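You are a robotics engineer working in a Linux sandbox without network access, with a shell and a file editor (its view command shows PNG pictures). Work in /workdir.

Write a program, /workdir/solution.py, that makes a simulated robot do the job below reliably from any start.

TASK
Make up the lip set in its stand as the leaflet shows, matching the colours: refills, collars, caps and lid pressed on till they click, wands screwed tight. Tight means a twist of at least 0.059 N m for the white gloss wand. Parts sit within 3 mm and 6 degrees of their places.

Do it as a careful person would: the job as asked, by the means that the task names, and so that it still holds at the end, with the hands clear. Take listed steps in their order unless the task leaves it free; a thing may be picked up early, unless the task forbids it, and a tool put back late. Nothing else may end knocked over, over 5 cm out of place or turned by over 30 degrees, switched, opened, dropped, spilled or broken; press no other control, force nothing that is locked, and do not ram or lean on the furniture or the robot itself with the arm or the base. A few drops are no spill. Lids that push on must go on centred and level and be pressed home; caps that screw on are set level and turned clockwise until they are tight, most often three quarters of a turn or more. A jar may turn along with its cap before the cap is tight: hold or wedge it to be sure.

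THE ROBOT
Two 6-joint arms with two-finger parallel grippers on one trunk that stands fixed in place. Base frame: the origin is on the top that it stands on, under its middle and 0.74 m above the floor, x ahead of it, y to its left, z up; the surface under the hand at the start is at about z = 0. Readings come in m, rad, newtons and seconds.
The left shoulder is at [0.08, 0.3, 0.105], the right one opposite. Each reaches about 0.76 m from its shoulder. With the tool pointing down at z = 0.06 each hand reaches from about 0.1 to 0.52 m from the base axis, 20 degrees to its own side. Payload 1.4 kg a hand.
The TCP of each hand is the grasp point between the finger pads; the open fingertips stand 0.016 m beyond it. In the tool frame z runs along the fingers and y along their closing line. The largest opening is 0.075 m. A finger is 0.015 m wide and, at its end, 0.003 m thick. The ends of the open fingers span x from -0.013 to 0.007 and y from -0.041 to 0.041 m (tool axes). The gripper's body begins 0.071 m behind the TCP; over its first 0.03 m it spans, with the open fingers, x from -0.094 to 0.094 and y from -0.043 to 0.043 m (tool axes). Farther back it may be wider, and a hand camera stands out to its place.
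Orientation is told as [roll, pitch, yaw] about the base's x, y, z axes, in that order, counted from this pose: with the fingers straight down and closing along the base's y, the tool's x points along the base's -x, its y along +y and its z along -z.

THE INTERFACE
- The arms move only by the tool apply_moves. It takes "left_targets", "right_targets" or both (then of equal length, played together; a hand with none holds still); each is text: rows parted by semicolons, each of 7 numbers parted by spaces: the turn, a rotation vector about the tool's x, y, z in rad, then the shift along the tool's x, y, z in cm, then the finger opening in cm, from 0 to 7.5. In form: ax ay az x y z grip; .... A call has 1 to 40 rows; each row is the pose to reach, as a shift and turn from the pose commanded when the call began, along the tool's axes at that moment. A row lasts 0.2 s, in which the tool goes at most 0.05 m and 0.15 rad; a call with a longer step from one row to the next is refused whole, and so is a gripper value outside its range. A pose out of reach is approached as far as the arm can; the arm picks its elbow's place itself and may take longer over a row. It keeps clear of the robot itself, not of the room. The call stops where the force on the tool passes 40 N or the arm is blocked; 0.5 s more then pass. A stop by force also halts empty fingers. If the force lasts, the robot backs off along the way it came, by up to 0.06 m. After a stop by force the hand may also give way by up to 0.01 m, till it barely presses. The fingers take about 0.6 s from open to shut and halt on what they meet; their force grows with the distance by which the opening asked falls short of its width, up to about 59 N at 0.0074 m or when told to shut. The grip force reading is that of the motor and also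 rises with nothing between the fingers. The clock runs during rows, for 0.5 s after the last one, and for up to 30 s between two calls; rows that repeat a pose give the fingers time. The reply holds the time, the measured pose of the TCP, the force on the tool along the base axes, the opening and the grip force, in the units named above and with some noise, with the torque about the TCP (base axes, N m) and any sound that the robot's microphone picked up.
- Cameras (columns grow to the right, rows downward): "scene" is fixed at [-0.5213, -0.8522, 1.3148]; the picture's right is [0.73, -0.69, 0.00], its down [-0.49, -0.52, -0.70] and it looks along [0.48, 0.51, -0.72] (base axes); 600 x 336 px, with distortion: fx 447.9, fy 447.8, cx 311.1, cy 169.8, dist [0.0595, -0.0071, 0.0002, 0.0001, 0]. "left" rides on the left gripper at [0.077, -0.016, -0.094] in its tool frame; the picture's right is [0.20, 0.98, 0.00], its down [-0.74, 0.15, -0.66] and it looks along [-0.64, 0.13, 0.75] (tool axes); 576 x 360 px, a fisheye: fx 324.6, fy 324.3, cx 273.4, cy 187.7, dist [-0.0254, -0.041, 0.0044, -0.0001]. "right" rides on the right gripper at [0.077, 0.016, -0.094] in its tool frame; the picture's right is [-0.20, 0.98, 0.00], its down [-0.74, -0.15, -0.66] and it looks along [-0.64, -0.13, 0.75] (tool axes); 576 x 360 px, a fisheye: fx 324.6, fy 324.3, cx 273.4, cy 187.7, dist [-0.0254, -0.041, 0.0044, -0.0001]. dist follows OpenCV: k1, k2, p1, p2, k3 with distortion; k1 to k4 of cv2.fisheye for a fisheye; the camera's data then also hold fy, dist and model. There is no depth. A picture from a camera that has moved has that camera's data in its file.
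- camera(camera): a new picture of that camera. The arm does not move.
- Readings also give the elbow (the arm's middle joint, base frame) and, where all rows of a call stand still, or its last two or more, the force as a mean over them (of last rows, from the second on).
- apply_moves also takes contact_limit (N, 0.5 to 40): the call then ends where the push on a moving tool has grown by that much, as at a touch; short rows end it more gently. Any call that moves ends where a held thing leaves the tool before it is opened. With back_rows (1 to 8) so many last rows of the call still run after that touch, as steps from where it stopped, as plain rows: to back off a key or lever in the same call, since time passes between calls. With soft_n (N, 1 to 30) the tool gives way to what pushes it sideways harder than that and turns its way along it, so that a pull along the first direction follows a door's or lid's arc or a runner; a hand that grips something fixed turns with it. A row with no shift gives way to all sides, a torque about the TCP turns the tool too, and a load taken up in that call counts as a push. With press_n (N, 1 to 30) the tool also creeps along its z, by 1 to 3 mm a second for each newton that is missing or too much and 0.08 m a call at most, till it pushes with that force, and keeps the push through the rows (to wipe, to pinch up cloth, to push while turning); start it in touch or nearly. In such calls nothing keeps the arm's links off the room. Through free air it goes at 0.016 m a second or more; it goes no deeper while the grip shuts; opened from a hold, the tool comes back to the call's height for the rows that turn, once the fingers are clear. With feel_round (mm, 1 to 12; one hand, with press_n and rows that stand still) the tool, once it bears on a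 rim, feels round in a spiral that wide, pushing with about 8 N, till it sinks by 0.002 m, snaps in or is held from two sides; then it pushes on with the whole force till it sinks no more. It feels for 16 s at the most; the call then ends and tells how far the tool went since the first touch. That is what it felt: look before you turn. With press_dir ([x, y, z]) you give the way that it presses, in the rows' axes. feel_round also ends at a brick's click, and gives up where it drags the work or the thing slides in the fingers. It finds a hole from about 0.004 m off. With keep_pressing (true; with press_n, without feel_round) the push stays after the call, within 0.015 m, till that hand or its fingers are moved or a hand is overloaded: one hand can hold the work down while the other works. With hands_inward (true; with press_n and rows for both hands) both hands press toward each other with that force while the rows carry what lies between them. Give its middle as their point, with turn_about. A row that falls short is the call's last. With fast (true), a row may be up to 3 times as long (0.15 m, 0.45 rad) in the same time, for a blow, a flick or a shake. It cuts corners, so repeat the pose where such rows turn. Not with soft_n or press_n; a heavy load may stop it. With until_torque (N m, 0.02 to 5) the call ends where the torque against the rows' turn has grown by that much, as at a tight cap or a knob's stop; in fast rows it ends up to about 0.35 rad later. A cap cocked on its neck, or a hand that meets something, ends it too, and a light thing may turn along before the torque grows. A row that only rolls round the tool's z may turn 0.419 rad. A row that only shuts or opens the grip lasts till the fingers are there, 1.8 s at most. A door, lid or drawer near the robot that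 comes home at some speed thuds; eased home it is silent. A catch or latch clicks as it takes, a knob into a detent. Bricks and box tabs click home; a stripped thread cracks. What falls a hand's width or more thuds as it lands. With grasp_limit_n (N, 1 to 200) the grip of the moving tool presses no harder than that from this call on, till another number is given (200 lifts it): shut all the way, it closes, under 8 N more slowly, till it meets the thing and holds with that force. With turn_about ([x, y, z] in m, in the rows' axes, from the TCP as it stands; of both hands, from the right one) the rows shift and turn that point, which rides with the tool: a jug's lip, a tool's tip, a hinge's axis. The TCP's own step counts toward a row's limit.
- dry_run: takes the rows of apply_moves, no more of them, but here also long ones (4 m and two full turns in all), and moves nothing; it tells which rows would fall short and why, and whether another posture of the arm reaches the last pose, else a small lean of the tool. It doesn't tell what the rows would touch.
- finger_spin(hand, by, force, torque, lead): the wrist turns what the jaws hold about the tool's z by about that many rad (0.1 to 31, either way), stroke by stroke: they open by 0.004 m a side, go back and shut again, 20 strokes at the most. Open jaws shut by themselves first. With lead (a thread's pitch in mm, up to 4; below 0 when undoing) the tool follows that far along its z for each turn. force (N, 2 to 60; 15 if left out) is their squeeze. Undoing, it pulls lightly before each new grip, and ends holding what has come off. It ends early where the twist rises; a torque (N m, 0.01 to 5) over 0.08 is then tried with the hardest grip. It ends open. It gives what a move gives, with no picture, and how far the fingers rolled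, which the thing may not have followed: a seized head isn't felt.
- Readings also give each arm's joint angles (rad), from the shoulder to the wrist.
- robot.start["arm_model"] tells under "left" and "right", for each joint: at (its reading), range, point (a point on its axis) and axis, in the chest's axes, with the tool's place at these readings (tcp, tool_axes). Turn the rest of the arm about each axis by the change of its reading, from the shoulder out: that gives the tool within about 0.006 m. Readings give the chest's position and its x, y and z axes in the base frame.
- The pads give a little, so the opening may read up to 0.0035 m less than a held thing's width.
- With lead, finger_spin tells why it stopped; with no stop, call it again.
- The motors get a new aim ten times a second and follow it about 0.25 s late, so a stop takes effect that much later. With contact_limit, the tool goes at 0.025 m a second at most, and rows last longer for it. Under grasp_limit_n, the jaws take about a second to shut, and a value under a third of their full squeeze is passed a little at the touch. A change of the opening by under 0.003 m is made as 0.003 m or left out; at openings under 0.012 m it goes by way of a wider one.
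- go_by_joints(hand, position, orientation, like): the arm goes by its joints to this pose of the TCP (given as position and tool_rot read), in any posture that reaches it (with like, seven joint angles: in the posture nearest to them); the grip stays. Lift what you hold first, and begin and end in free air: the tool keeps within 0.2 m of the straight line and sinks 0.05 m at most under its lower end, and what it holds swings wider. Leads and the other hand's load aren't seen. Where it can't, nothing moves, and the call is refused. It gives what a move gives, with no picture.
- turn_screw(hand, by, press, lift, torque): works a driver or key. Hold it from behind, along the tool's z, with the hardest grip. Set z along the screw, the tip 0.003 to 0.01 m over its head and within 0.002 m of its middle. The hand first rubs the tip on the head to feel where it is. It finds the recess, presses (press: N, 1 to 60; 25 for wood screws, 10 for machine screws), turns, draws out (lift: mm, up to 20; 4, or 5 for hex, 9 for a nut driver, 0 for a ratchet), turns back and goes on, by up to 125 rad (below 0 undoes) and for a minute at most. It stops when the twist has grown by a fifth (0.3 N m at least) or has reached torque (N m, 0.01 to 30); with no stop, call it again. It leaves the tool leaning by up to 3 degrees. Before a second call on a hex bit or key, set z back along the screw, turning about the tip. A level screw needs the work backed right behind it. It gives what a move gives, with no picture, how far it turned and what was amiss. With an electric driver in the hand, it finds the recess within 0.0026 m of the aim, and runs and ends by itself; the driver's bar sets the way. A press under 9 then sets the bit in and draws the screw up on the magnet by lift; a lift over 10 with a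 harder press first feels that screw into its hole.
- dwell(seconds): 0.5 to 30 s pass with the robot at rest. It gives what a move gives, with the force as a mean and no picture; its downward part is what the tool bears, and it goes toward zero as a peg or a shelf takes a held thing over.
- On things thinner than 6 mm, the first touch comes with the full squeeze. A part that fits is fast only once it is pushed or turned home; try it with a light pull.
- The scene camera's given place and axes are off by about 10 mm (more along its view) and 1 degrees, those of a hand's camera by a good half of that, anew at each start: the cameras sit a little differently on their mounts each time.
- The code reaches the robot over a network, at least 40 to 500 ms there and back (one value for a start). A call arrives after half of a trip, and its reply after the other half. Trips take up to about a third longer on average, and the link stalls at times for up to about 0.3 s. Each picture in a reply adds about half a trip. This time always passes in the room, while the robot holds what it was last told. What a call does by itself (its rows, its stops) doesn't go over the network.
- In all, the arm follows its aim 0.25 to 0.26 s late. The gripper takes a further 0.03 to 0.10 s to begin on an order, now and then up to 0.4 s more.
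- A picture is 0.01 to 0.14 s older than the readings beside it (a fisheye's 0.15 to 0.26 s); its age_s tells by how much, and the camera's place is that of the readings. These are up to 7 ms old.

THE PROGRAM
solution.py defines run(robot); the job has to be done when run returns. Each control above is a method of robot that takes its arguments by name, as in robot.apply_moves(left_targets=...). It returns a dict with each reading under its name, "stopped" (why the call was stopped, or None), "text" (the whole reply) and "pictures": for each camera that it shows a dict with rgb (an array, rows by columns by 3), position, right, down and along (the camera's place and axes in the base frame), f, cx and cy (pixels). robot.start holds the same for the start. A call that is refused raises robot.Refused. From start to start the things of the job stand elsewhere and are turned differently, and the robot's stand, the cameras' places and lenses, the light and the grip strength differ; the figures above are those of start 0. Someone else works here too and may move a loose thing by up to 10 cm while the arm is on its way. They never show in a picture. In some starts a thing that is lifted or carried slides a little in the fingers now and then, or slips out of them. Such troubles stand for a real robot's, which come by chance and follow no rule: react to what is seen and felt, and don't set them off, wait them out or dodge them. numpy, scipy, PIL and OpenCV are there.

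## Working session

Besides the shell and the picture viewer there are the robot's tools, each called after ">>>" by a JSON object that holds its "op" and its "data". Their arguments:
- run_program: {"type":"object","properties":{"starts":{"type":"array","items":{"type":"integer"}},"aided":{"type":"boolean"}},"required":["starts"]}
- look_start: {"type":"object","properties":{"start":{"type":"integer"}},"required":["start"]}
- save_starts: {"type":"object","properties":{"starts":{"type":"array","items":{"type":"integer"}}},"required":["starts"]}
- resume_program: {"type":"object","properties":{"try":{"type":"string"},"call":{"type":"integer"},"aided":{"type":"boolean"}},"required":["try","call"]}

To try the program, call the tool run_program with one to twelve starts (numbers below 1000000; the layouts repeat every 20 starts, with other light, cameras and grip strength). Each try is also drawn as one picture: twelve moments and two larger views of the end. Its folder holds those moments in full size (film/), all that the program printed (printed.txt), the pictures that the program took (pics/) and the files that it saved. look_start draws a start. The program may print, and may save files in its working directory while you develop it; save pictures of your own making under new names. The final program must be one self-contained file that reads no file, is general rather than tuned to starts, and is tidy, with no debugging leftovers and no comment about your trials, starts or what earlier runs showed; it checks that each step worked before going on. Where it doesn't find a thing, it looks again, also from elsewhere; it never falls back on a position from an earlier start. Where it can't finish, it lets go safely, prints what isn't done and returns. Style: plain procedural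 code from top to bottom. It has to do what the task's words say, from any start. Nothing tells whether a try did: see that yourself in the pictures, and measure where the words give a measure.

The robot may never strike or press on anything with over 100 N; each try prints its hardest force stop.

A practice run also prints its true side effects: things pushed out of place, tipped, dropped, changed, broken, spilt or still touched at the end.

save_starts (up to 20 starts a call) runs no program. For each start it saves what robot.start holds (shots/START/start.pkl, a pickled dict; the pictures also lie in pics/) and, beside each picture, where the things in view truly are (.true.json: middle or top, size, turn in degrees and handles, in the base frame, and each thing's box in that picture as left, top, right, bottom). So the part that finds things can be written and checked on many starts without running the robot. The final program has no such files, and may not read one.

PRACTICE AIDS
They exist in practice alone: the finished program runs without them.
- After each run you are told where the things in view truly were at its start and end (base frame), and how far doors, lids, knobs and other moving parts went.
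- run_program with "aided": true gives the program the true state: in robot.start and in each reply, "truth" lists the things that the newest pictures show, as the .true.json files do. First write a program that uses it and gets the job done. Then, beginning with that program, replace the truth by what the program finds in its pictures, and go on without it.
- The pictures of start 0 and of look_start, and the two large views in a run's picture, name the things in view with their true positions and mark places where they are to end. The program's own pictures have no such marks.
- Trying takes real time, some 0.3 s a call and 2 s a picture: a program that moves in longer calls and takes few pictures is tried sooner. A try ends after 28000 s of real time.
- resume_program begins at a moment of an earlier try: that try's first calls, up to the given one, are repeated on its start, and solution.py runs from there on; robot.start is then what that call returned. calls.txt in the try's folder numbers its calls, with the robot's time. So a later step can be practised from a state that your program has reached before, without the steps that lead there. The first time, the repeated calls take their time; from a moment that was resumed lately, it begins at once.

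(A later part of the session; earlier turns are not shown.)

```bash
cd /workdir && cat src/f_work.py
```

```text
# ---------------------------------------------------------------- picking up and putting down

def clearing(kind):
    """How far the hand rises from its grip till the fingertips are over the part."""
    return top_of(kind) - GRIPS[kind][0] * MM + .01


def rise(arm, height):
    tool = tool_of(arm)
    glide(arm, reachable_pose(arm, tool[:3, 3] + height * UP, yaw_of(tool), tilt_of(tool)), .008)


def close_in(arm, thing, yaw, tilt):
    """Brings the open fingers round a thing, looking at it on the way."""
    def grasp(height):
        return raised(square_to(place_of(thing), yaw, thing.kind) @ grip_of(thing.kind, tilt), height)

    park(other_arm(arm))
    arm.opening = open_width(thing.kind)
    approach(arm, lambda: grasp(clearing(thing.kind)))
    for height, within in ((clearing(thing.kind), 3 * MM), (.003, 2 * MM)):
        reach(arm, grasp(height), within, .012)
        pic = watch(arm, place_of(thing)[:3, 3])
        note('pick h', height * 1e3, 'miss', untwist(inv(tool_of(arm)) @ grasp(height)) * 1e3, 'sup', float(thing.support))  # dev
        if thing.parent is None and not among(thing, pic.shown):
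            lose(thing)
            raise Setback(f'the {label(thing)} does not show')
    reach(arm, grasp(0))


def pick(arm, thing, yaw, tilt):
    """Grips a thing, which centres it and squares it between the fingers, and lifts it."""
    close_in(arm, thing, yaw, tilt)
    set_fingers(arm, 0, grasp_limit_n=30)
    note('closed gap', arm.gap * 1e3, 'force', world.reply[f'{arm.name}_grip_force'])  # dev
    if not has_hold(arm, thing):
        lose(thing)
        raise Setback(f'the fingers missed the {label(thing)}')
    lift, local = lift_of(thing), inv(tool_of(arm)) @ place_of(thing)
    squared = pose(local[:3, 3] * [1, 0, 1], about(1, np.arctan2(-local[0, 2], -local[2, 2])) @ DOWN)
    attach(thing, arm, squared, [.008, .012, .008, .0006, .0003, .0007], pose(PAD))
    arm.held, arm.tilt, arm.regrip, thing.sunk_to = thing, tilt, False, 0.
    glide(arm, raised(tool_of(arm), lift), .006)
    check_grip(arm)


def has_hold(arm, thing):
    return abs(arm.gap / MM + .8 - GRIPS[thing.kind][1]) < 2


def check_grip(arm):
    if not has_hold(arm, arm.held):
        raise Setback(f'the {label(arm.held)} has left the fingers')


def look_at_load(arm, spot):
    """Checks the grip and looks at the held thing, which may have slid on its way."""
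    check_grip(arm)
    loosen(arm.held, [.004, .03, .004, .001, .0001, .002], pose(PAD))
    watch(arm, spot)


def holding_pose(thing, place):
    return place @ inv(local_of(thing))


def pushing_aim(arm, q, way, point, force):
    """The aim that takes the joints to q, each going its way, while a point on the tool pushes with a force."""
    return q + arm.lead.mean(0) + way * (arm.lead[1] - arm.lead[0]) / 2 + force @ levers(arm, point) / STIFFNESS


def bear_down(arm, place, force, drive=1., rows=2):
    """Steers the held thing to a place while pushing it down with a force."""
    q, lower = (joints_for(arm, holding_pose(arm.held, raised(place, height))) for height in (0, -.002))
    way = drive * np.clip((lower - arm.q) / .005, -1, 1)
    return send(arm, np.linspace(arm.aim, pushing_aim(arm, q, way, place[:3, 3], -force * UP), rows + 1)[1:])


def put_down(arm, spot):
    """Stands the held thing on a free spot; a wand goes back into its rack."""
    thing = arm.held
    depth = RACKED['wand'][1] * (thing.kind == 'wand')
    park(other_arm(arm))
    approach(arm, lambda: holding_pose(thing, raised(spot, depth + .012)))
    look_at_load(arm, spot[:3, 3])
    reach(arm, holding_pose(thing, raised(spot, depth + .003)), 1.5 * MM, .006)
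    for _ in range(8 + int(depth / .002)):
        height = place_of(thing)[2, 3] - spot[2, 3]
        bear_down(arm, raised(spot, height - .003), 0)
        if height - .0007 < place_of(thing)[2, 3] - spot[2, 3] < .002:
            break
    note('put down', untwist(inv(spot) @ place_of(thing)) * 1e3)  # dev
    if place_of(thing)[2, 3] > spot[2, 3] + .007:
        raise Setback(f'the {label(thing)} does not come down')
    send(arm, [resting_aim(arm)])
    set_fingers(arm, open_width(thing.kind))
    place = upright((*place_of(thing)[:2, 3], spot[2, 3]), yaw_of(place_of(thing)))
    attach(thing, None, place, [0, 0, .03, .002, .002, .0003])
    arm.held, thing.sunk_to = None, depth
    unsettle(arm, JOLT)
    rise(arm, clearing(thing.kind))
    watch(arm, spot[:3, 3])


def set_aside(arm):
    """Stands what the hand holds on the handiest free spot."""
    thing = arm.held
    spots = sorted(free_spots(), key=lambda spot: norm(spot[:2] - thing.home[:2, 3]))[:6]
    options = [(*best_yaws(arm, thing, upright(spot, 0), None, [arm.tilt])[0], spot)
               for spot in ([thing.home[:3, 3]] if thing.kind == 'wand' else spots)]
    cost, yaw, spot = min(options, key=lambda option: option[0], default=(np.inf, 0, None))
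    if cost > TOO_COSTLY:
        raise Setback(f'there is no room to put down the {label(thing)}')
    put_down(arm, upright(spot, yaw))


def mislay(thing):
    """Notes that a part has left the fingers or its holder and has to be looked for on the table."""
    attach(thing, None, upright((*place_of(thing)[:2, 3], TRAY), 0), np.zeros(6))
    lose(thing)


# ---------------------------------------------------------------- setting in

JOLT = np.array([3, 6, 6, 6, 4, 3]) * 1e-3
# Where to set a part down on the mouth, try after try: so many mm further back and to the side.
LANDINGS = ((0, 0), (.7, 0), (1, 1.2), (1, -1.2), (-1, 0), (2.5, 0), (1.5, 2.4), (1.5, -2.4))
# A square part would stick on the first wall that it meets, so it is pushed toward each of the two in turn.
SWINGS = np.array([30, -30, 0]) * DEG


def aim_at(arm, spot):
    """Turns the wrist till the held thing's foot will land on a spot when the shoulder alone lowers it."""
    for _ in range(3):
        foot = place_of(arm.held)[:3, 3]
        lever = levers(arm, foot)
        landing = np.eye(3)[:2] - np.outer(lever[:2, 1] / lever[2, 1], UP)
        miss = landing @ (spot - foot)
        if norm(miss) < .7 * MM:
            break
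        change = np.zeros(6)
        change[3:5] = np.linalg.solve(landing @ lever[:, 3:5], miss)
        change *= abs(change) > .002
        goal = arm.q + change
        follow(arm, [goal - .014 * (change != 0)] * 2 + [goal])


def slip_in(arm, mouth, low, length):
    """Sets the leaning thing down on the mouth, slides it by a length or till its low edge catches, and rights it."""
    thing = arm.held
    fit, foot = FITS[thing.kind], place_of(thing)[:3, 3]
    rel = lambda: untwist(inv(mouth) @ place_of(thing)) * 1e3  # dev
    lever = levers(arm, foot)
    sweep = (-low if fit.ring else low) * (fit.lean > 0)
    shoulder, sliding = np.eye(6)[1], np.zeros((6, 3))
    sliding[[1, 3, 4]] = inv(lever[:, [1, 3, 4]])
    down = arm.q + shoulder * (mouth[2, 3] - foot[2] - .001) / lever[2, 1]
    aims = [pushing_aim(arm, q, shoulder, foot, 0 * UP) for q in np.linspace(arm.q, down, 4)]
    aims += [pushing_aim(arm, down, shoulder, foot, -force * UP) for force in (.6, 1.2, 2, 2)]
    push = np.zeros(3)
    for turn in SWINGS if thing.kind in SQUARE else [0]:
        toward = about(2, turn) @ sweep
        way = np.where(shoulder, 1, np.clip(.6 * sliding @ toward, -1, 1))
        for push in np.linspace(push, toward, 4 if push.any() else 8):
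            aims.append(pushing_aim(arm, down + length * sliding @ push, way, foot, 1.8 * push - 2 * UP))
        aims += aims[-1:]
    send(arm, aims)
    note('   slid', rel(), world.reply[f'{arm.name}_ft_force'])  # dev
    caught, shares = pose(place_of(thing)[:3, 3], mouth[:3, :3]), np.linspace(0, 1, 7)[1:]
    path = [joints_for(arm, holding_pose(thing, raised(leaning(caught, low, fit.lean * (1 - k)), -.003 * k)))
            for k in shares]
    way = np.clip((path[-1] - arm.q) / .01, -1, 1)
    aims = [pushing_aim(arm, q, way, foot, 1.5 * (1 - k * k) * sweep - 1.5 * UP) for q, k in zip(path, shares)]
    send(arm, aims + aims[-1:] + [resting_aim(arm, path[-1])])
    note('   righted', rel(), world.reply[f'{arm.name}_ft_force'])  # dev


def jolted(arm, holder):
    """Adds the doubt that comes of a touch: the arm flexes, and the holder shifts within its play."""
    unsettle(arm, JOLT)
    if holder.kind != 'stand':
        loosen(holder, [.02, .02, .02, .0003, .0003, 0])
        holder = holder.parent
    loosen(holder, [0, 0, .003, .0004, .0004, 0])
    if arm.held:
        loosen(arm.held, [.003, .02, .003, .0004, .0001, .0006], pose(PAD))


def enter(arm, holder, yaw):
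    """Brings the held thing's foot into or round its holder's mouth."""
    thing, fit = arm.held, FITS[arm.held.kind]

    def mouth():
        return square_to(place_of(holder) @ mouth_on(holder, thing), yaw, thing.kind)

    def observe():
        check_grip(arm)
        watch(arm, mouth()[:3, 3])

    rel = lambda: untwist(inv(mouth()) @ place_of(thing)) * 1e3  # dev
    before = local_of(thing)  # dev
    loosen(thing, [.004, .03, .004, .001, .0001, .002], pose(PAD))
    approach(arm, lambda: holding_pose(thing, raised(mouth(), fit.over)))
    look_at_load(arm, mouth()[:3, 3])
    note('over', rel(), 'in hand', untwist(inv(before) @ local_of(thing)) * 1e3, 'sup', float(thing.support), float(holder.support))  # dev
    reach(arm, holding_pose(thing, raised(mouth(), fit.over)), 2.5 * MM)
    low, errors = low_side(arm, mouth(), thing.kind), [np.zeros(3)]
    for back, across in np.array(LANDINGS) * MM + (fit.back, 0):
        aside = back * (low if fit.ring else -low) + across * np.cross(UP, low) + np.mean(errors[-3:], 0)
        lever = levers(arm, mouth()[:3, 3])[:, 1]
        hover = pose(aside + lever * .005 / lever[2]) @ leaning(mouth(), low, fit.lean)
        reach(arm, holding_pose(thing, hover), 2 * MM, .008)
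        observe()
        aim_at(arm, mouth()[:3, 3] + aside)
        note('  hover', rel(), 'sup', float(thing.support), float(holder.support), versus(thing, holder))  # dev
        slip_in(arm, mouth(), low, back + .0055)
        jolted(arm, holder)
        observe()
        note('   seen', rel(), float(thing.support), float(holder.support), versus(thing, holder))  # dev
        depth = mouth()[2, 3] - place_of(thing)[2, 3]
        if depth > .003:
            note('ENTERED', label(thing), LANDINGS.index((round((back - fit.back) / MM, 1), round(across / MM, 1))))  # dev
            return
        # The thing stands on the rim, so the depth that seems to show is the camera's error along its line of sight.
        sight = (place_of(thing) - camera_of(arm))[:3, 3]
        errors.append(sight * (1, 1, 0) / -sight[2] * np.clip(depth, -.002, .002))
        glide(arm, holding_pose(thing, upright(place_of(thing)[:3, 3] + (depth + .007) * UP, yaw_of(mouth()))), .004)
        jolted(arm, holder)
        observe()
    raise Setback(f'the {label(thing)} would not go in')


def seat_of(holder, thing):
    """Where a push brings the thing, in its holder's frame: a wand to the top of the thread, all else home."""
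    return raised(mouth_on(holder, thing), THREAD * (thing.kind == 'wand') - FITS[thing.kind].depth)


def over_seat(thing, holder):
    return (place_of(thing) - place_of(holder) @ seat_of(holder, thing))[2, 3]


def press_home(arm, holder, heard):
    """Pushes the held thing down its holder, ever harder where it stops, till it clicks or bears."""
    thing, fit, force = arm.held, FITS[arm.held.kind], 0
    pocket = place_of(world.stand) @ mouth_on(world.stand, thing if holder is world.stand else holder)
    axis = upright((*pocket[:2, 3], 0), yaw_of(place_of(thing)))
    for _ in range(40):
        height = place_of(thing)[2, 3]
        reply = bear_down(arm, raised(axis, height - .004), force)
        note('   sink F', force, 'short', over_seat(thing, holder) * 1e3, 'off', untwist(inv(axis) @ place_of(thing))[:5] * 1e3, 'F', reply[f'{arm.name}_ft_force'], reply['stopped'], 'SNAP' * (world.heard - heard))  # dev
        if reply['stopped'] or (fit.clicks and world.heard > heard):
            break
        if height - place_of(thing)[2, 3] < .001:
            if force >= (fit.push if fit.clicks or over_seat(thing, holder) < .002 else 9):
                break
            force += 3
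    bear_down(arm, raised(axis, place_of(thing)[2, 3]), 0, .3, 3 + force // 4)
    note('   eased', over_seat(thing, holder) * 1e3, world.reply[f'{arm.name}_ft_force'])  # dev
    if fit.clicks:
        if world.heard == heard:
            raise Setback(f'the {label(thing)} did not click')
        return
    check_grip(arm)
    jolted(arm, holder)
    look(arm)
    note('  pressed', over_seat(thing, holder) * 1e3, float(thing.support), versus(thing, holder))  # dev
    if over_seat(thing, holder) > .004:
        raise Setback(f'the {label(thing)} is stuck on its way')


def let_go(arm, holder):
    """Opens the fingers from the thing, which then rides on the holder."""
    thing = arm.held
    turn = yaw_of(place_of(thing)) - yaw_of(place_of(holder))
    set_fingers(arm, open_width(thing.kind))
    play = [.02, .02, .02, .0005, .0005, .0015] if holder.kind == 'stand' else [.01, .01, 0, .0002, .0002, .0015]
    attach(thing, holder, square_to(seat_of(holder, thing), turn, thing.kind), play)
    arm.held = None
    jolted(arm, holder)


def check_fitted(arm, thing):
    """Lifts the open hand off a fitted part and makes sure that the part has stayed on its holder."""
    for _ in range(3):
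        rise(arm, clearing(thing.kind))
        if not among(thing, look(arm).missing):
            note('left', thing.kind, untwist(inv(seat_of(thing.parent, thing)) @ local_of(thing)) * 1e3, float(thing.support), versus(thing, thing.parent))  # dev
            return
    mislay(thing)
    raise Setback(f'the {label(thing)} has not stayed in its place')


# ---------------------------------------------------------------- screwing

STROKE = np.linspace(50, -50, 19) * DEG


def plan_stroke(wand):
    """The arm, the tilt and the yaws with which a wand is best turned."""
    foot, options = place_of(wand)[:3, 3], []
    for arm in world.arms:
        scene = surroundings(arm, wand, wand.parent, foot)
        for tilt, yaw in product(TILTS[2:], bearing(arm, foot) + np.arange(-45, 46, 15) * DEG):
            tools = [upright(foot, yaw + turn) @ grip_of('wand', tilt) for turn in STROKE[::6]]
            cost = sum(pose_cost(arm, [tool, tool], tool[:3, 3], *scene) for tool in tools)
            options.append((cost + tilt_cost(tilt), arm, tilt, yaw))
    cost, arm, tilt, yaw = min(options, key=lambda option: option[0])
    note('stroke plan', arm.name, cost, tilt / DEG, (yaw - bearing(arm, foot)) / DEG)  # dev
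    if cost == np.inf:
        raise Setback('there is no room to turn the wand')
    return arm, tilt, yaw + STROKE


def stroke(arm, wand, tilt, yaws):
    """Turns the open hand back, grips the wand and turns it clockwise. Notes the twists halfway and at the end."""
    def grasp(yaw):
        return upright(place_of(wand)[:3, 3], yaw) @ grip_of('wand', tilt)

    turn = wrapped(yaw_of(tool_of(arm)) - yaws[0])
    follow(arm, [joints_for(arm, grasp(yaws[0] + rest)) for rest in np.linspace(turn, 0, 2 + int(abs(turn) / .125))])
    watch(arm, place_of(wand)[:3, 3])
    reach(arm, grasp(yaws[0]))
    set_fingers(arm, 0, grasp_limit_n=20)
    if not has_hold(arm, wand):
        raise Setback('the fingers missed the wand')
    path = np.array([joints_for(arm, raised(grasp(yaw), -.001)) for yaw in yaws])
    ways = np.clip(np.gradient(path, axis=0) / .002, -1, 1)
    aims = [pushing_aim(arm, q, way, grasp(0)[:3, 3], -1.5 * UP) for q, way in zip(path, ways)]
    wand.twists.append([send(arm, half)[f'{arm.name}_moment'][2] for half in (aims[:10], aims[10:])])
    note('  stroke', np.array(wand.twists[-1]), 'lag', (arm.q - path[-1]) * 1e3, 'short', over_seat(wand, wand.parent) * 1e3, float(wand.support), versus(wand, wand.parent))  # dev
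    send(arm, [resting_aim(arm, path[-1])])
    set_fingers(arm, .03)
    jolted(arm, wand.parent)
    wand.local = raised(wand.local, -np.clip(over_seat(wand, wand.parent) + THREAD, 0, .0007))
    loosen(wand, [0, 0, 0, 0, 0, .0007])


def screw_tight(colour):
    """Turns a tube's wand till it resists a whole stroke by well over the twist that counts as tight."""
    wand = fitted('wand', colour)
    arm, tilt, yaws = plan_stroke(wand)
    close_in(arm, wand, yaws[0], tilt)
    for _ in range(14):
        stroke(arm, wand, tilt, yaws)
        if min(wand.twists[-1]) > np.median(wand.twists[:5]) + 1.7 * TIGHT:
            rise(arm, clearing('wand'))
            note('tight', len(wand.twists), float(np.median(wand.twists[:5])), min(wand.twists[-1]))  # dev
            return
    raise Setback('the wand does not get tight')


# ---------------------------------------------------------------- the job

def fetch(thing, holder):
    """Gets a thing into a hand that can fit it, if need be by way of the other one."""
    for _ in range(3):
        move = plan(thing, holder)
        note('====', label(thing), label(holder), move.arm.name, 'tilt', move.tilt / DEG, 'cost', move.cost, 'spot', move.spot)  # dev
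        pick(move.arm, thing, move.pick_yaw, move.tilt)
        if move.spot is None:
            return move.arm
        put_down(move.arm, upright(move.spot, move.put_yaw))
    raise Setback(f'there is no room to handle the {label(thing)}')


def fit_part(kind, colour):
    """Fits the part of a kind that belongs at the pocket of a colour. One that fails is set down and taken anew."""
    if fitted(kind, colour):
        return
    for arm in world.arms:
        if arm.held and arm.regrip:
            set_aside(arm)
    holder = holder_for(kind, colour)
    arm = next((arm for arm in world.arms if arm.held), None) or fetch(part_for(kind, colour), holder)
    thing, heard = arm.held, world.heard
    park(other_arm(arm))
    cost, yaw = best_yaws(arm, thing, place_of(holder) @ mouth_on(holder, thing), holder, [arm.tilt])[0]
    try:
        if cost > TOO_COSTLY:
            raise Setback(f'the {label(thing)} cannot be fitted as it is held')
        checkpoint()  # dev
        enter(arm, holder, yaw)
        press_home(arm, holder, heard)
    except Setback:
        if not unsure():
            thing.failures += 1
            arm.regrip = kind != 'wand' or cost > TOO_COSTLY
        raise
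    let_go(arm, holder)
    check_fitted(arm, thing)


def back_off():
    """Lifts both hands clear of the things, and notes what has left them."""
    for arm in world.arms:
        if arm.held and not has_hold(arm, arm.held):
            mislay(arm.held)
            arm.held = None
        if not arm.held and arm.opening == 0:
            set_fingers(arm, min(.075, max(arm.gap, .018) + .014))
        if tool_of(arm)[2, 3] < cruise(arm) - .01:
            rise(arm, cruise(arm) - tool_of(arm)[2, 3])
        if arm.adrift:
            take_command(arm)


def clear_hands():
    """Sets down what the hands hold and takes them out of the way."""
    for arm in world.arms:
        if arm.held:
            set_aside(arm)
        park(arm)


def persist(name, step, *arguments, tries=8, seek=True):
    """Tries a step till it works, each time first finding the things that have gone astray. Tells whether it did."""
    for _ in range(tries):
        try:
            back_off()
            if seek:
                look_around()
            step(*arguments)
            checkpoint()  # dev
            return True
        except (Setback, world.robot.Refused) as trouble:
            print(f'{name}: {trouble}')
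            note('SETBACK', trouble); checkpoint()  # dev
    return False


def steps():
    """The leaflet's steps in their order: a name, a function and its arguments."""
    yield 'finding the parts', note_homes
    for kind, fit in FITS.items():
        for colour in COLOURS[kind if fit.holder == 'stand' else fit.holder]:
            yield f'{kind} at the {colour} pocket', fit_part, kind, colour
            if kind == 'wand':
                yield f'screwing the wand at the {colour} pocket', screw_tight, colour


def run(robot):
    wake(robot)
    list_things()
    to_do = list(steps())
    while to_do and persist(*to_do[0]):
        del to_do[0]
    persist('clearing the hands', clear_hands, tries=3, seek=False)
    print('Not done: ' + '; '.join(step[0] for step in to_do) if to_do else 'The lip set is made up.')
```

```bash
cd /workdir && cat src/d_plan.py src/dev.py; cat e18.py e20.py
```

```text
# ---------------------------------------------------------------- planning a grip

TILTS = np.arange(4, 41, 4) * DEG
TOO_COSTLY = 40


def things_of(kind):
    return [thing for thing in world.things if thing.kind == kind]


def grip_of(kind, tilt):
    """The tool's pose in the frame of a part that it grips at this tilt."""
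    height = GRIPS[kind][0] * MM + .007 * np.sin(tilt) + .005 * np.cos(tilt)
    return hand_pose((0, 0, height), 0, tilt) @ pose(-PAD)


def open_width(kind):
    return (GRIPS[kind][1] + 14) * MM


def square_to(frame, yaw, kind):
    """An upright frame at the same place, turned to the yaw or, for a square part, as near to it as its faces allow."""
    return upright(frame[:3, 3], yaw + wrapped(yaw_of(frame) - yaw, np.pi / 2) * (kind in SQUARE))


def mouth_on(holder, thing):
    """The mouth that takes the thing, in the holder's frame."""
    x, y, _ = POCKETS[thing.colour] if holder.kind == 'stand' else (0, 0, 0)
    return pose((x * MM, y * MM, FITS[thing.kind].mouth))


def low_side(arm, mouth, kind):
    """The side of a part that goes in first: toward the shoulder, for a square one the nearest corner."""
    angle = bearing(arm, mouth[:3, 3])
    if kind in SQUARE:
        angle += wrapped(yaw_of(mouth) + np.pi / 4 - angle, np.pi / 2)
    return -np.array([np.cos(angle), np.sin(angle), 0])


def leaning(frame, low, angle):
    """A frame tipped about its origin so that its side toward low sinks."""
    return pose(frame[:3, 3], Rotation.from_rotvec(np.cross((0, 0, angle), low)).as_matrix() @ frame[:3, :3])


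def surroundings(arm, thing, holder, around):
    """What a hand that works on a thing has to keep clear of: its own solids, the things near, and points on them."""
    camera = block((63, 103), np.array([-20, 20]) - 16 * arm.side, (-121, -81))
    hand = gripper_solids(open_width(thing.kind)) + gripper_solids(GRIPS[thing.kind][1] * MM)[:-1] + [camera]
    near = [t for t in world.things if t is not thing and t.kind != 'stand']
    near = [t for t in near if norm(place_of(t)[:2, 3] - around[:2]) < .2]
    if holder and holder.kind != 'stand':
        near = [t for t in near if not rides_on(t, holder)]
    points = [mapped(place_of(t), EDGES[t.kind][::2, :3]) for t in near] + [world.leaflet]
    return hand, near, np.vstack(points)


def pose_cost(arm, tools, target, hand, near, points):
    """How awkward it is to work on a target point through these poses of the tool, of which the first is the lowest."""
    rooms = [joint_room(joints_for(arm, tool)) for tool in tools]
    camera = tools[1] @ arm.mount
    if min(rooms) < .04 or (tools[0] @ arm.mount)[2, 3] < .058 or body_room(arm, tools[0]) < .008:
        return np.inf
    own = np.vstack([mapped(inv(tool), points) for tool in tools[:2]])
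    own = own[(own[:, 2] < .03) & (abs(own[:, 1]) < .07)]
    clear = min((own @ planes[:, :3].T + planes[:, 3]).max(1).min(initial=1) for planes in hand)
    spots = mapped(inv(camera), target + np.array(corners(0, 0, .006, .006, 0)))
    hidden = 1 - in_sight(spots, None, screens_of(near, camera)).mean()
    askew = wrapped(yaw_of(tools[0]) - bearing(arm, target))
    return (max(0, .009 - clear) / .003) ** 2 + 4 * hidden + .7 * askew ** 2 + 8 * max(0, .15 - min(rooms))


def best_yaws(arm, thing, frame, holder, tilts):
    """For each tilt the cost and the hand's best yaw to take a thing from a frame, or to fit it to a holder there."""
    kind, scene = thing.kind, surroundings(arm, thing, holder, frame[:3, 3])
    yaws = bearing(arm, frame[:3, 3]) + np.linspace(-1, 1, 11) * 100 * DEG
    places = {round(yaw_of(place), 3): place for place in (square_to(frame, yaw, kind) for yaw in yaws)}.values()
    fit, target, out = FITS[kind], frame[:3, 3] + thing.sunk_to * (holder is None) * UP, []
    for tilt in tilts:
        options = []
        for place in places:
            if holder is None:
                stations = [place, place, raised(place, lift_of(thing))]
            else:
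                landing = leaning(place, low_side(arm, place, kind), fit.lean)
                stations = [raised(place, -fit.depth), landing, raised(place, fit.over)]
            tools = [station @ grip_of(kind, tilt) for station in stations]
            options.append((pose_cost(arm, tools, target, *scene), yaw_of(place)))
        out.append(min(options))
    return np.array(out)


def lift_of(thing):
    """How far a thing has to rise to be free."""
    return thing.sunk_to + .008


def tilt_cost(tilt):
    return (tilt / (20 * DEG)) ** 3 + .3 * (tilt < 6 * DEG)


def best_move(arm, picks, puts):
    costs = picks[:, 0] + puts[:, 0] + tilt_cost(TILTS)
    best = costs.argmin()
    return Bag(arm=arm, cost=costs[best], tilt=TILTS[best], pick_yaw=picks[best, 1], put_yaw=puts[best, 1], spot=None)


def free_spots():
    """Places where a part can be set down: where parts stood on the trays, and on the table between the trays."""
    parts = [t for t in world.things if t.kind != 'stand']
    spots = [np.r_[t.home[:2, 3], TRAY] for t in parts if t.kind not in ('wand', 'refill')]
    spots += [np.array([x, y, 0]) for x in np.arange(.18, .4, .04) for y in np.arange(-.16, .17, .04)
              if min(norm(t.home[:2, 3] - (x, y)) for t in parts) > .11]
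    stand = inv(place_of(world.stand))
    return [spot for spot in spots if (abs(mapped(stand, spot)[:2]) > (.15, .095)).any()
            and all(norm(place_of(t)[:2, 3] - spot[:2]) > .05 for t in parts)]


def plan(thing, holder):
    """The best way to bring a thing to its holder; if that is awkward, the first leg by way of the other arm."""
    mouth = place_of(holder) @ mouth_on(holder, thing)
    picks = [best_yaws(arm, thing, place_of(thing), None, TILTS) for arm in world.arms]
    puts = [best_yaws(arm, thing, mouth, holder, TILTS) for arm in world.arms]
    best = min((best_move(*each) for each in zip(world.arms, picks, puts)), key=lambda move: move.cost)
    if best.cost > 5 and thing.kind != 'wand':
        first, second = (np.argmin([min(each[:, 0] + tilt_cost(TILTS)) for each in ends]) for ends in (picks, puts))
        arms = world.arms[first], world.arms[second]
        for spot in sorted(free_spots(), key=lambda spot: sum(norm(spot - arm.shoulder) ** 4 for arm in arms))[:4]:
            there = [best_yaws(arm, thing, upright(spot, 0), None, TILTS) for arm in arms]
            move = best_move(arms[0], picks[first], there[0])
            move.cost += best_move(arms[1], there[1], puts[second]).cost + 2
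            if move.cost < best.cost:
                best, best.spot = move, spot
    if best.cost > TOO_COSTLY:
        raise Setback(f'there is no room to handle the {label(thing)}')
    return best


def holder_for(kind, colour):
    return next(t for t in things_of(FITS[kind].holder) if t.kind == 'stand' or t.colour == colour)


def parts_on(parent, kind, colour):
    return [t for t in things_of(kind) if t.parent is parent and (kind not in COLOURS or t.colour == colour)]


def fitted(kind, colour):
    """The part of a kind that sits at the pocket of a colour, if there is one."""
    return next(iter(parts_on(holder_for(kind, colour), kind, colour)), None)


def part_for(kind, colour):
    """A loose part for the pocket of a colour; like parts are taken from left to right."""
    return min(parts_on(None, kind, colour), key=lambda t: (t.failures, -t.home[1, 3]))


# ---- development harness
import pickle, time, sys, traceback
np.set_printoptions(precision=2, suppress=True, linewidth=200)
CALLS = []
LOGF = []
def note(*a):
    s = ' '.join(('%.2f' % x) if isinstance(x, float) else str(x) for x in a)
    LOGF.append('[%d %.0fs] ' % (len(CALLS) + getattr(world, 'call0', 0), getattr(world, 'reply', {}).get('time_s', 0)) + s)
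    if getattr(world, 'echo', False): print(LOGF[-1])
class Recorder:
    def __init__(s, robot, keep=False): s.robot, s.start, s.Refused, s.keep = robot, robot.start, robot.Refused, keep
    def __getattr__(s, name):
        def call(**k):
            r = getattr(s.robot, name)(**k)
            q = dict(r)
            if not s.keep and q.get('pictures'): q['pictures'] = {n: {a: b for a, b in p.items() if a != 'rgb'} for n, p in q['pictures'].items()}
            CALLS.append((name, k, q)); return r
        return call
def dump():
    pickle.dump((world.robot.start, CALLS), open('calls.pkl', 'wb')); open('log.txt', 'w').write('\n'.join(LOGF) + '\n')
def overlay(pic,things=None,s=2,box=None):
    box=box or (0,0,576,360); x0,y0,x1,y1=box
    im=cv2.resize((255*(pic.rgb[y0:y1,x0:x1,::-1]/255.)**.75).astype(np.uint8),None,fx=s,fy=s,interpolation=cv2.INTER_CUBIC)
    for t,e in visible_group(pic,things or world.things):
        uv=drawn(pic,t,e)[0]; col=(255,255,0) if t.kind=='arm' or t.support>=.35 else (0,0,255)
        for u,v in uv: cv2.circle(im,(int((u-x0+.5)*s*8),int((v-y0+.5)*s*8)),7,col,-1,cv2.LINE_AA,3)
    return np.ascontiguousarray(im[::-1,::-1])
def show(pic):
    if not getattr(world, 'overlays', False): return
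    cv2.imwrite('o%04d.jpg' % (len(CALLS) + getattr(world, 'call0', 0)), overlay(pic, s=3), [cv2.IMWRITE_JPEG_QUALITY, 88])
def checkpoint():
    n = len(CALLS) + getattr(world, 'call0', 0)
    d = {k: v for k, v in world.__dict__.items() if k not in ('robot', 'reply')}
    pickle.dump(d, open('state%04d.pkl' % n, 'wb')); note('checkpoint', n)
def restore(robot, path, keep=False):
    world.__dict__.update(pickle.load(open(path, 'rb'))); world.robot = Recorder(robot, keep)
    world.call0 = int(path[-8:-4]); read(robot.start)
def seed_truth(robot):
    c = [t for p in [robot.start['truth']] for t in (p['things'] if isinstance(p, dict) else p) if 'stand' in t['name']][0]['centre']
    s = min(LAYOUTS, key=lambda s: norm(np.array(LAYOUTS[s][0][2][:2]) - c[:2]))
    for k, col, (x, y, z, yaw) in LAYOUTS[s]:
        t = new_thing(k, col, upright((x, y, z), yaw), [0, 0, .02, .001, .001, .0003]); t.sunk_to = {'wand': .043, 'refill': .008}.get(k, 0)
    return s
def find(kind, colour=None):
    return [t for t in world.things if t.kind == kind and colour in (None, t.colour)]
_look = look
def look(arm, pic=None):
    global take_picture
    if pic is None and getattr(world, 'keep_states', True):
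        n = len(CALLS) + getattr(world, 'call0', 0) + 1
        d = {k: v for k, v in world.__dict__.items() if k not in ('robot', 'reply')}; d['cov'] = d['cov'].astype(np.float32)
        pickle.dump(d, open('pre%04d.pkl' % n, 'wb'))
    t0 = time.process_time(); keep = take_picture; given = pic
    if given is not None: take_picture = lambda a: given
    try: pic = _look(arm)
    finally: take_picture = keep
    note('      look', arm.name, 'share', float(pic.share), '*' * (pic.trials - 1), 'missing', ['%s %.2f' % (label(t), t.support) for t in pic.missing], 'held', float(arm.held.support) if arm.held else '', 'cpu', time.process_time() - t0)
    return pic
def truths():
    for n, k, r in CALLS[::-1][:1]:
        t = r.get('truth')
        if t: return t['things'] if isinstance(t, dict) else t
    return []
def true_of(thing):
    c = place_of(thing) @ [0, 0, top_of(thing.kind) / 2, 1]
    T = [x for x in truths() if x['name'].split()[-1] == thing.kind and (thing.kind not in COLOURS or thing.colour in x['name'])]
    return min(T, key=lambda x: norm(x['centre'] - c[:3])) if T else None
def versus(thing, holder):
    a, b = true_of(thing), true_of(holder)
    if not a or not b: return ''
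    mid = lambda t: mapped(place_of(t), (0, 0, top_of(t.kind) / 2))
    stand = world.stand; s = true_of(stand)
    turn = wrapped(s['yaw'] * DEG - yaw_of(place_of(stand)), np.pi) if s else 0
    return 'ERR %s tilt %d' % ((about(2, turn) @ (mid(thing) - mid(holder)) - (np.array(a['centre']) - b['centre'])) * 1e3, a['tilt'])
def tr(near, r=.012):
    t = world.reply.get('truth'); t = t['things'] if isinstance(t, dict) else t
    c = place_of(near)[:2, 3]
    return ' '.join('%s(%d,%d,%d t%d y%d)' % (x['name'].split()[-1], *np.round(np.r_[x['centre'][:2], x['foot_top_z'][0]] * 1e3), x['tilt'], x['yaw']) for x in t or [] if norm(x['centre'][:2] - c) < r and 'stand' not in x['name'])
def new_thing(kind, colour, place, spread):
    thing = Bag(kind=kind, colour=colour, slots=new_slots(np.zeros(6)), done=False, sunk_to=0., support=1., home=place, sightings=2, failures=0, tones=[], alarms=0, twists=[])
    attach(thing, None, place, spread)
    world.things.append(thing)
    return thing


_run = run
def run(robot):
    try: _run(Recorder(robot))
    except Exception as e: print(repr(e)); note(traceback.format_exc())
    finally: dump()

_fetch, _screw = fetch, screw_tight
RNG = np.random.default_rng(int(time.time() * 1000) % 100000)
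def upset(share):
    if RNG.random() < share:
        a = RNG.uniform(0, 6.28); d = RNG.uniform(.02, .09); turn = RNG.uniform(-.4, .4) * (RNG.random() < .6)
        world.stand.local = pose((d * np.cos(a), d * np.sin(a), 0)) @ world.stand.local @ upright((0, 0, 0), turn)
        note('UPSET', d * 1e3, a, turn)
def fetch(thing, holder):
    arm = _fetch(thing, holder); upset(.17); return arm
def screw_tight(colour):
    upset(.2); _screw(colour)
_run = run
def run(robot):
    try: _run(Recorder(robot))
    except Exception as e: print(repr(e)); note(traceback.format_exc())
    finally: dump()
```

```bash
cd /workdir && ls runs/031_start75 | head -20; ls runs/031_start75 | wc -l; grep -n "====\|SETBACK\|ENTERED\|UPSET" runs/031_start75/log.txt | cut -c1-200
```

```text
calls.pkl
calls.txt
film
film.png
log.txt
pics
pre0007.pkl
pre0009.pkl
pre0011.pkl
pre0013.pkl
pre0015.pkl
pre0018.pkl
pre0020.pkl
pre0022.pkl
pre0024.pkl
pre0026.pkl
pre0029.pkl
pre0031.pkl
pre0033.pkl
pre0035.pkl
226
34:[40 86s] ==== orange tube white stand right tilt 8.00 cost 3.30 spot [0.18 0.   0.  ]
45:[60 117s] ==== orange tube white stand left tilt 16.00 cost 1.15 spot None
62:[91 175s] ENTERED orange tube 0
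72:[99 183s] SETBACK the orange tube is stuck on its way
78:[113 206s] ==== orange tube white stand left tilt 20.00 cost 1.19 spot None
95:[137 247s] ENTERED orange tube 0
107:[148 259s] ==== brown tube white stand right tilt 24.00 cost 2.66 spot None
114:[159 279s] UPSET 80.44 0.48 -0.00
115:[159 279s] SETBACK the brown tube cannot be fitted as it is held
121:[172 297s] ==== brown tube white stand right tilt 8.00 cost 6.46 spot [0.18 0.   0.  ]
132:[193 329s] ==== brown tube white stand left tilt 32.00 cost 4.30 spot None
139:[206 356s] UPSET 66.89 3.01 0.02
143:[210 365s] SETBACK the white stand is not where it was
157:[231 415s] ENTERED brown tube 0
169:[242 428s] ==== teal tube white stand right tilt 16.00 cost 0.88 spot None
186:[266 471s] ENTERED teal tube 0
201:[280 487s] ==== gold collar orange tube right tilt 32.00 cost 4.10 spot None
204:[286 497s] SETBACK the gold collar is not where it was
208:[289 506s] ==== gold collar orange tube right tilt 32.00 cost 4.10 spot None
225:[316 550s] ENTERED gold collar 0
241:[332 569s] ==== gold collar brown tube right tilt 24.00 cost 1.73 spot None
258:[361 616s] ENTERED gold collar 0
273:[376 634s] ==== gold collar teal tube right tilt 16.00 cost 0.51 spot None
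290:[399 672s] ENTERED gold collar 0
304:[413 689s] ==== white wand orange tube right tilt 36.00 cost 6.44 spot None
321:[447 741s] ENTERED white wand 0
357:[550 919s] ==== white wand brown tube right tilt 32.00 cost 4.10 spot None
395:[606 1009s] ENTERED white wand 3
405:[614 1017s] SETBACK the white wand is stuck on its way
417:[631 1043s] ENTERED white wand 0
426:[638 1050s] SETBACK the white wand is stuck on its way
438:[648 1064s] ENTERED white wand 0
447:[655 1071s] SETBACK the white wand is stuck on its way
459:[669 1093s] ENTERED white wand 0
470:[678 1102s] SETBACK the white wand is stuck on its way
482:[693 1126s] ENTERED white wand 0
492:[701 1134s] SETBACK the white wand is stuck on its way
504:[712 1150s] ENTERED white wand 0
519:[725 1163s] SETBACK the white wand is stuck on its way
531:[737 1182s] ENTERED white wand 0
547:[751 1196s] SETBACK the white wand is stuck on its way
559:[764 1217s] ENTERED white wand 0
568:[771 1224s] SETBACK the white wand is stuck on its way
573:[807 1265s] SETBACK the white wand does not come down
```

```bash
cd /workdir && sed -n 45,106p runs/031_start75/log.txt | cut -c1-220; echo ......; sed -n 357,450p runs/031_start75/log.txt | cut -c1-220
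```

```text
[60 117s] ==== orange tube white stand left tilt 16.00 cost 1.15 spot None
[63 129s]       look left share 0.91  missing [] held  cpu 0.12
[66 133s]       look left share 0.89  missing [] held  cpu 0.09
[66 133s] pick h 45.50 miss [-1.78  1.53 -2.91  0.96 -0.49  0.76] sup 0.67
[68 136s]       look left share 0.83  missing [] held  cpu 0.09
[68 136s] pick h 3.00 miss [ 1.52  0.4  -9.67  0.21 -0.75  0.71] sup 0.69
[73 143s] closed gap 17.70 force 25.90
[74 144s] checkpoint 74
[76 150s]       look left share 0.78  missing [] held 0.68 cpu 0.11
[78 153s]       look left share 0.73  missing [] held 0.63 cpu 0.09
[78 153s] over [-5.05  3.29  5.92 -3.64  1.39 14.86] in hand [  8.73 -11.8    3.    -0.1    0.41   1.08] sup 0.63 0.99
[86 163s]       look left share 0.75  missing [] held 0.65 cpu 0.10
[88 167s]   hover [-76.87 -83.46  -1.17   2.66  -2.28   1.08] sup 0.65 1.00 ERR [-0.97 -1.82  0.58] tilt 6
[89 173s]    slid [-68.14 -59.83   0.28  -3.15   0.51  -2.35] [0.6, -1.7, 2.1]
[90 175s]    righted [-16.52  -6.53  -5.99  -1.14  -1.87  -5.71] [4.2, -3.5, 1.3]
[91 175s]       look left share 0.79  missing [] held 0.69 cpu 0.10
[91 175s]    seen [-14.29 -24.31  -0.13   0.24   0.26  -5.46] 0.69 1.00 ERR [-0.08 -0.67  1.27] tilt 1
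[91 175s] ENTERED orange tube 0
[92 176s]    sink F 0 short 24.02 off [-12.47 -26.75  -1.7    3.76  -1.37] F [-9.9, 6.8, -2.2] None 
[93 177s]    sink F 3 short 23.87 off [ -8.74 -18.47  -0.32   3.75  -1.93] F [-10.3, 6.6, -1.1] None 
[94 178s]    sink F 6 short 22.53 off [ -9.06 -14.32  -2.1    3.67  -2.31] F [1.1, -2.7, 11.4] None 
[95 180s]    sink F 6 short 23.31 off [ -8.92 -16.41  -0.24   3.77  -1.73] F [-4.4, 2.5, 4.8] None 
[96 180s]    sink F 9 short 22.11 off [ -9.05 -16.38  -2.25   3.78  -2.32] F [3.8, -2.9, 14.0] None 
[97 181s]    sink F 9 short 22.02 off [ -9.01 -16.45  -0.27   3.83  -1.61] F [-1.6, 0.9, 11.5] None 
[98 183s]    eased 27.82 [-7.4, 5.0, -2.5]
[99 183s]       look left share 0.78  missing [] held 0.68 cpu 0.11
[99 183s]   pressed 27.96 0.68 ERR [ 0.44 -0.48  0.71] tilt 1
[99 183s] SETBACK the orange tube is stuck on its way
[99 183s] checkpoint 99
[102 192s]       look left share 0.69  missing [] held 0.59 cpu 0.16
[104 195s]       look left share 0.75  missing [] held 0.65 cpu 0.12
[109 202s] put down [-0.81  0.86 -2.27 -0.32 -0.72  0.02]
[113 206s]       look left share 0.84  missing [] held  cpu 0.16
[113 206s] ==== orange tube white stand left tilt 20.00 cost 1.19 spot None
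[115 209s]       look left share 0.88  missing [] held  cpu 0.12
[117 211s]       look left share 0.87  missing [] held  cpu 0.11
[117 211s] pick h 45.50 miss [ 3.4  -3.72  8.71 -1.52 -1.59  1.09] sup 0.75
[122 218s]       look left share 0.75  missing [] held  cpu 0.10
[122 218s] pick h 3.00 miss [ 6.39  5.43  1.32  1.02 -1.27  1.16] sup 0.67
[125 222s] closed gap 17.40 force 27.70
[126 224s] checkpoint 126
[128 230s]       look left share 0.70  missing [] held 0.60 cpu 0.12
[130 233s]       look left share 0.71  missing [] held 0.61 cpu 0.10
[130 233s] over [-5.11  7.32  4.66 -2.17 -0.27 14.92] in hand [-12.58 -12.94   7.22  -0.29  -0.6    0.19] sup 0.61 1.00
[133 236s]       look left share 0.73  missing [] held 0.63 cpu 0.10
[134 238s]   hover [-78.9  -78.82  -2.1    2.04  -1.79   3.88] sup 0.63 1.00 ERR [ 0.72 -0.17  0.39] tilt 6
[135 244s]    slid [-64.39 -49.94   0.01  -2.08   0.98  -6.04] [0.3, -0.2, 1.6]
[136 247s]    righted [-9.53 -7.46 -1.97 -0.36 -0.21 -9.03] [-4.2, 3.1, -2.7]
[137 247s]       look left share 0.77  missing [] held 0.67 cpu 0.12
[137 247s]    seen [ -8.85 -10.8   -1.97   0.03   0.17  -8.55] 0.67 0.99 ERR [ 0.17 -0.03  1.2 ] tilt 0
[137 247s] ENTERED orange tube 0
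[138 248s]    sink F 0 short 13.66 off [-2.46 -3.57 -2.24 -0.04 -1.14] F [-8.5, 6.0, -3.7] None 
[139 249s]    sink F 0 short 12.95 off [-4.46 -3.59  0.08  1.23 -0.14] F [1.7, -1.6, 3.0] None 
[140 250s]    sink F 3 short 6.34 off [-2.82  2.36 -3.93 -0.65 -1.69] F [-0.1, 1.4, 1.0] None 
[141 251s]    sink F 3 short 0.79 off [-1.09  3.18  1.73  0.47  0.71] F [2.9, -3.8, 3.6] None 
[142 252s]    sink F 3 short 1.21 off [-4.46 -6.09 -3.08 -0.06 -2.29] F [8.2, -5.8, 5.2] None 
[143 253s]    eased 0.95 [-4.2, 3.4, -1.5]
[144 253s]       look left share 0.79  missing [] held 0.69 cpu 0.11
[144 253s]   pressed 1.40 0.69 ERR [ 0.79 -0.52  1.14] tilt 1
[147 257s]       look left share 0.94  missing [] held  cpu 0.11
[147 257s] left tube [   7.23  -18.38 1568.98    0.12    0.16    0.93] 0.82 ERR [ 0.01 -0.37  0.67] tilt 0
[147 257s] checkpoint 147
......
[550 919s] ==== white wand brown tube right tilt 32.00 cost 4.10 spot None
[553 928s]       look right share 0.96  missing [] held  cpu 0.09
[556 932s]       look right share 0.91  missing [] held  cpu 0.10
[556 932s] pick h 27.40 miss [  0.61 -10.11  -1.36  -2.44  -0.3   -1.22] sup 0.92
[559 935s]       look right share 0.83  missing [] held  cpu 0.08
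[559 935s] pick h 3.00 miss [-2.11 -0.7  -1.19 -0.73 -0.26  0.04] sup 0.83
[564 942s] closed gap 17.00 force 25.40
[565 945s] checkpoint 565
[567 949s]       look right share 0.53  missing [] held 0.43 cpu 0.17
[569 951s]       look right share 0.57  missing [] held 0.47 cpu 0.16
[569 951s] over [ 3.17 52.45 -9.82 -5.3  -2.73  7.47] in hand [ 7.15 50.68 -0.12 -3.65  0.46  0.41] sup 0.47 0.92
[572 954s]       look right share 0.59  missing [] held 0.49 cpu 0.13
[573 957s]   hover [-3.41  2.61 -5.73  0.18 -0.27  3.9 ] sup 0.49 0.84 ERR [ -9.11 -49.96  57.83] tilt 0
[574 961s]    slid [-5.15  8.62 -4.87 -0.03 -0.29  1.28] [-4.1, -3.0, 0.8]
[575 963s]    righted [-2.27 -9.61 -5.91  1.51 -0.59  2.05] [-0.1, 0.4, 0.5]
[576 963s]       look right share 0.65  missing [] held 0.55 cpu 0.14
[576 963s]    seen [ -3.56 -17.24  -6.06   0.23  -0.88   2.86] 0.55 0.76 ERR [ -8.89 -50.44  56.76] tilt 0
[578 965s]       look right share 0.59  missing [] held 0.49 cpu 0.14
[580 966s]       look right share 0.64  missing [] held 0.54 cpu 0.14
[583 972s]   hover [-4.77  1.86 -2.4  -0.94  0.33  4.97] sup 0.54 0.86 ERR [-10.42 -50.17  58.91] tilt 0
[584 976s]    slid [-6.49  4.87 -1.52 -0.25  0.21  2.  ] [-2.0, -1.5, 3.5]
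[585 978s]    righted [-2.05 -7.27 -3.55  0.85 -0.48  3.09] [4.7, 3.1, 3.6]
[586 978s]       look right share 0.64  missing [] held 0.54 cpu 0.16
[586 978s]    seen [-3.79 -4.82 -3.13 -1.92 -1.14  3.08] 0.54 0.75 ERR [-10.07 -50.34  56.97] tilt 0
[588 980s]       look right share 0.70  missing [] held 0.60 cpu 0.16
[590 982s]       look right share 0.64  missing [] held 0.54 cpu 0.13
[593 987s]   hover [ 8.56 -5.17 -1.27  0.91 -0.29  5.73] sup 0.54 0.88 ERR [ -8.54 -50.42  59.66] tilt 0
[594 991s]    slid [ 6.88 -0.14  0.59  1.73  0.4   2.3 ] [-3.0, -1.4, 3.0]
[595 994s]    righted [ 4.46  6.73 -1.07 -0.27  0.3  -2.22] [-0.2, -0.5, -0.8]
[596 994s]       look right share 0.70  missing [] held 0.60 cpu 0.16
[596 994s]    seen [ 4.1  10.34 -1.53  1.43 -1.69 -2.36] 0.60 0.83 ERR [-10.32 -52.18  51.57] tilt 0
[598 996s]       look right share 0.61  missing [] held 0.51 cpu 0.14
[601 999s]       look right share 0.68  missing [] held 0.58 cpu 0.14
[603 1003s]   hover [-3.48 -2.03 -2.59  0.04  0.85  5.63] sup 0.58 0.82 ERR [ -9.94 -49.34  59.57] tilt 0
[604 1007s]    slid [-3.53  2.98 -2.58  1.03  0.06  2.51] [-4.8, -3.3, 3.3]
[605 1009s]    righted [ 2.3  12.06  1.38  0.89  1.9  -5.6 ] [2.6, 2.4, 0.0]
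[606 1009s]       look right share 0.78  missing [] held 0.68 cpu 0.15
[606 1009s]    seen [10.53  9.31  3.78  2.13  2.51 -6.62] 0.68 0.79 ERR [-10.13 -46.72  47.31] tilt 0
[606 1009s] ENTERED white wand 3
[607 1010s]    sink F 0 short 42.15 off [  0.92 -14.42   0.89   2.4    0.15] F [9.1, 6.6, 4.9] None 
[608 1011s]    sink F 3 short 40.27 off [ -0.63 -18.47   4.86   4.02   1.99] F [1.1, 1.0, 7.1] None 
[609 1012s]    sink F 3 short 39.63 off [  3.58 -23.45   4.78   5.75   1.59] F [1.5, 2.7, 9.9] None 
[610 1013s]    sink F 6 short 39.23 off [  1.95 -23.51   3.65   5.59   1.21] F [0.5, 0.6, 9.4] None 
[611 1014s]    sink F 9 short 38.18 off [  2.74 -21.49   5.21   5.82   1.26] F [1.3, 2.1, 15.2] None 
[612 1015s]    sink F 9 short 38.56 off [  2.82 -26.53   6.29   6.8    1.47] F [3.9, 3.4, 13.9] None 
[613 1017s]    eased 41.34 [-6.9, -5.1, -3.9]
[614 1017s]       look right share 0.81  missing [] held 0.71 cpu 0.16
[614 1017s]   pressed 42.03 0.71 ERR [-10.61 -48.01  46.97] tilt 0
[614 1017s] SETBACK the white wand is stuck on its way
[614 1017s] checkpoint 614
[615 1020s] checkpoint 615
[617 1021s]       look right share 0.71  missing [] held 0.61 cpu 0.13
[619 1024s]       look right share 0.73  missing [] held 0.63 cpu 0.14
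[619 1024s] over [ 7.19  6.24 -3.01 -2.92  0.32 10.97] in hand [ 0.95  2.3  -0.03 -0.71  0.08  0.29] sup 0.63 0.91
[625 1031s]       look right share 0.71  missing [] held 0.61 cpu 0.15
[628 1036s]   hover [ 2.99 -7.79  0.42  1.3   0.08  5.79] sup 0.61 0.81 ERR [ -9.95 -49.67  59.73] tilt 0
[629 1040s]    slid [ 2.61 18.33  2.24  0.28 -0.12 -6.58] [-5.7, -3.7, -1.0]
[630 1043s]    righted [  3.44 -11.2    0.92   3.15   0.15  -6.53] [0.5, -0.3, 0.4]
[631 1043s]       look right share 0.79  missing [] held 0.69 cpu 0.20
[631 1043s]    seen [ 4.17 -8.14  2.86  1.46  1.41 -6.79] 0.69 0.80 ERR [ -9.07 -48.34  47.14] tilt 0
[631 1043s] ENTERED white wand 0
[632 1044s]    sink F 0 short 42.46 off [  2.62 -13.3    0.97   3.14   1.1 ] F [8.7, 5.7, 4.9] None 
[633 1045s]    sink F 3 short 41.45 off [  1.17 -21.4    1.97   5.37   1.23] F [4.2, 3.2, 6.6] None 
[634 1046s]    sink F 3 short 40.72 off [  1.14 -19.43  -0.04   5.26   0.33] F [4.6, 3.7, 9.0] None 
[635 1047s]    sink F 6 short 40.41 off [  1.12 -19.43   1.97   4.97   0.43] F [6.2, 3.2, 11.0] None 
[636 1048s]    sink F 9 short 39.50 off [  0.35 -19.49   1.43   4.64   0.73] F [0.4, 1.5, 10.6] None 
[637 1050s]    eased 42.24 [-6.6, -3.5, -3.8]
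[638 1050s]       look right share 0.77  missing [] held 0.67 cpu 0.17
[638 1050s]   pressed 42.34 0.67 ERR [ -9.2  -48.63  47.28] tilt 0
[638 1050s] SETBACK the white wand is stuck on its way
[638 1050s] checkpoint 638
[639 1052s] checkpoint 639
[641 1054s]       look right share 0.68  missing [] held 0.58 cpu 0.14
[643 1056s]       look right share 0.72  missing [] held 0.62 cpu 0.15
[643 1056s] over [ 6.16  3.63  1.5  -1.65  2.18 11.51] in hand [-0.76  1.3  -0.16  0.02 -0.01 -0.1 ] sup 0.62 0.85
[645 1058s]       look right share 0.67  missing [] held 0.57 cpu 0.15
[645 1058s]   hover [-1.59 -0.41 -4.95 -0.13 -0.43  4.75] sup 0.57 0.62 ERR [-10.35 -50.6   58.69] tilt 0
[646 1062s]    slid [-2.71 25.59 -7.58 -0.67 -1.04 -6.9 ] [-1.2, -1.7, 1.8]
[647 1064s]    righted [-3.5  -9.98 -1.92  2.12 -1.83 -6.67] [3.8, 1.8, 2.6]
[648 1064s]       look right share 0.74  missing [] held 0.64 cpu 0.18
[648 1064s]    seen [-2.12 -8.21 -1.08  0.48 -1.46 -6.61] 0.64 0.82 ERR [ -8.62 -50.82  47.32] tilt 0
[648 1064s] ENTERED white wand 0
[649 1066s]    sink F 0 short 42.58 off [ -0.39 -10.23   1.2    3.08   0.22] F [8.2, 5.4, 3.5] None 
[650 1067s]    sink F 3 short 41.92 off [ -1.93 -13.39   0.16   2.63  -1.01] F [6.0, 3.7, 5.6] None 
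[651 1068s]    sink F 6 short 40.03 off [ -5.13 -15.5   -0.04   3.98  -0.94] F [2.1, 2.6, 10.7] None 
[652 1069s]    sink F 6 short 40.07 off [ -4.22 -18.51  -1.44   5.09  -1.74] F [4.3, 2.6, 9.7] None 
[653 1070s]    sink F 9 short 39.63 off [ -4.27 -17.49   3.58   4.78  -0.07] F [2.8, 1.1, 10.3] None 
[654 1071s]    eased 41.67 [1.3, 1.3, 0.8]
[655 1071s]       look right share 0.76  missing [] held 0.66 cpu 0.18
[655 1071s]   pressed 41.99 0.66 ERR [ -6.82 -49.42  46.95] tilt 0
[655 1071s] SETBACK the white wand is stuck on its way
[655 1071s] checkpoint 655
[656 1074s] checkpoint 656
[658 1076s]       look right share 0.66  missing [] held 0.56 cpu 0.17
```

```bash
cd /workdir && cat t25.py; ls runs/031_start75/pics | head -5; ls runs/031_start75/pics | wc -l; python t25.py 0 0 576 360 031_start75:559 031_start75:569 031_start75:606 031_start75:614
```

```text
from off import *
ims=[]; x0,y0,x1,y1=map(int,sys.argv[1:5]); box=(576-x1,360-y1,576-x0,360-y0)
for a in sys.argv[5:]:
    run,n=a.split(':'); n=int(n); pic=replay(run,n); look(pic.arm,pic); im=overlay(pic,s=4,box=box); cv2.putText(im,a,(5,22),0,.7,(0,255,255),2); ims.append(im)
while len(ims)%2: ims.append(0*ims[0])
im=np.vstack([np.hstack(ims[i:i+2]) for i in range(0,len(ims),2)]); k=min(1,1700/im.shape[1]); cv2.imwrite('v/a.png',cv2.resize(im,None,fx=k,fy=k,interpolation=cv2.INTER_AREA))
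000_left.json
000_left.png
000_right.json
000_right.png
000_scene.json
362
```

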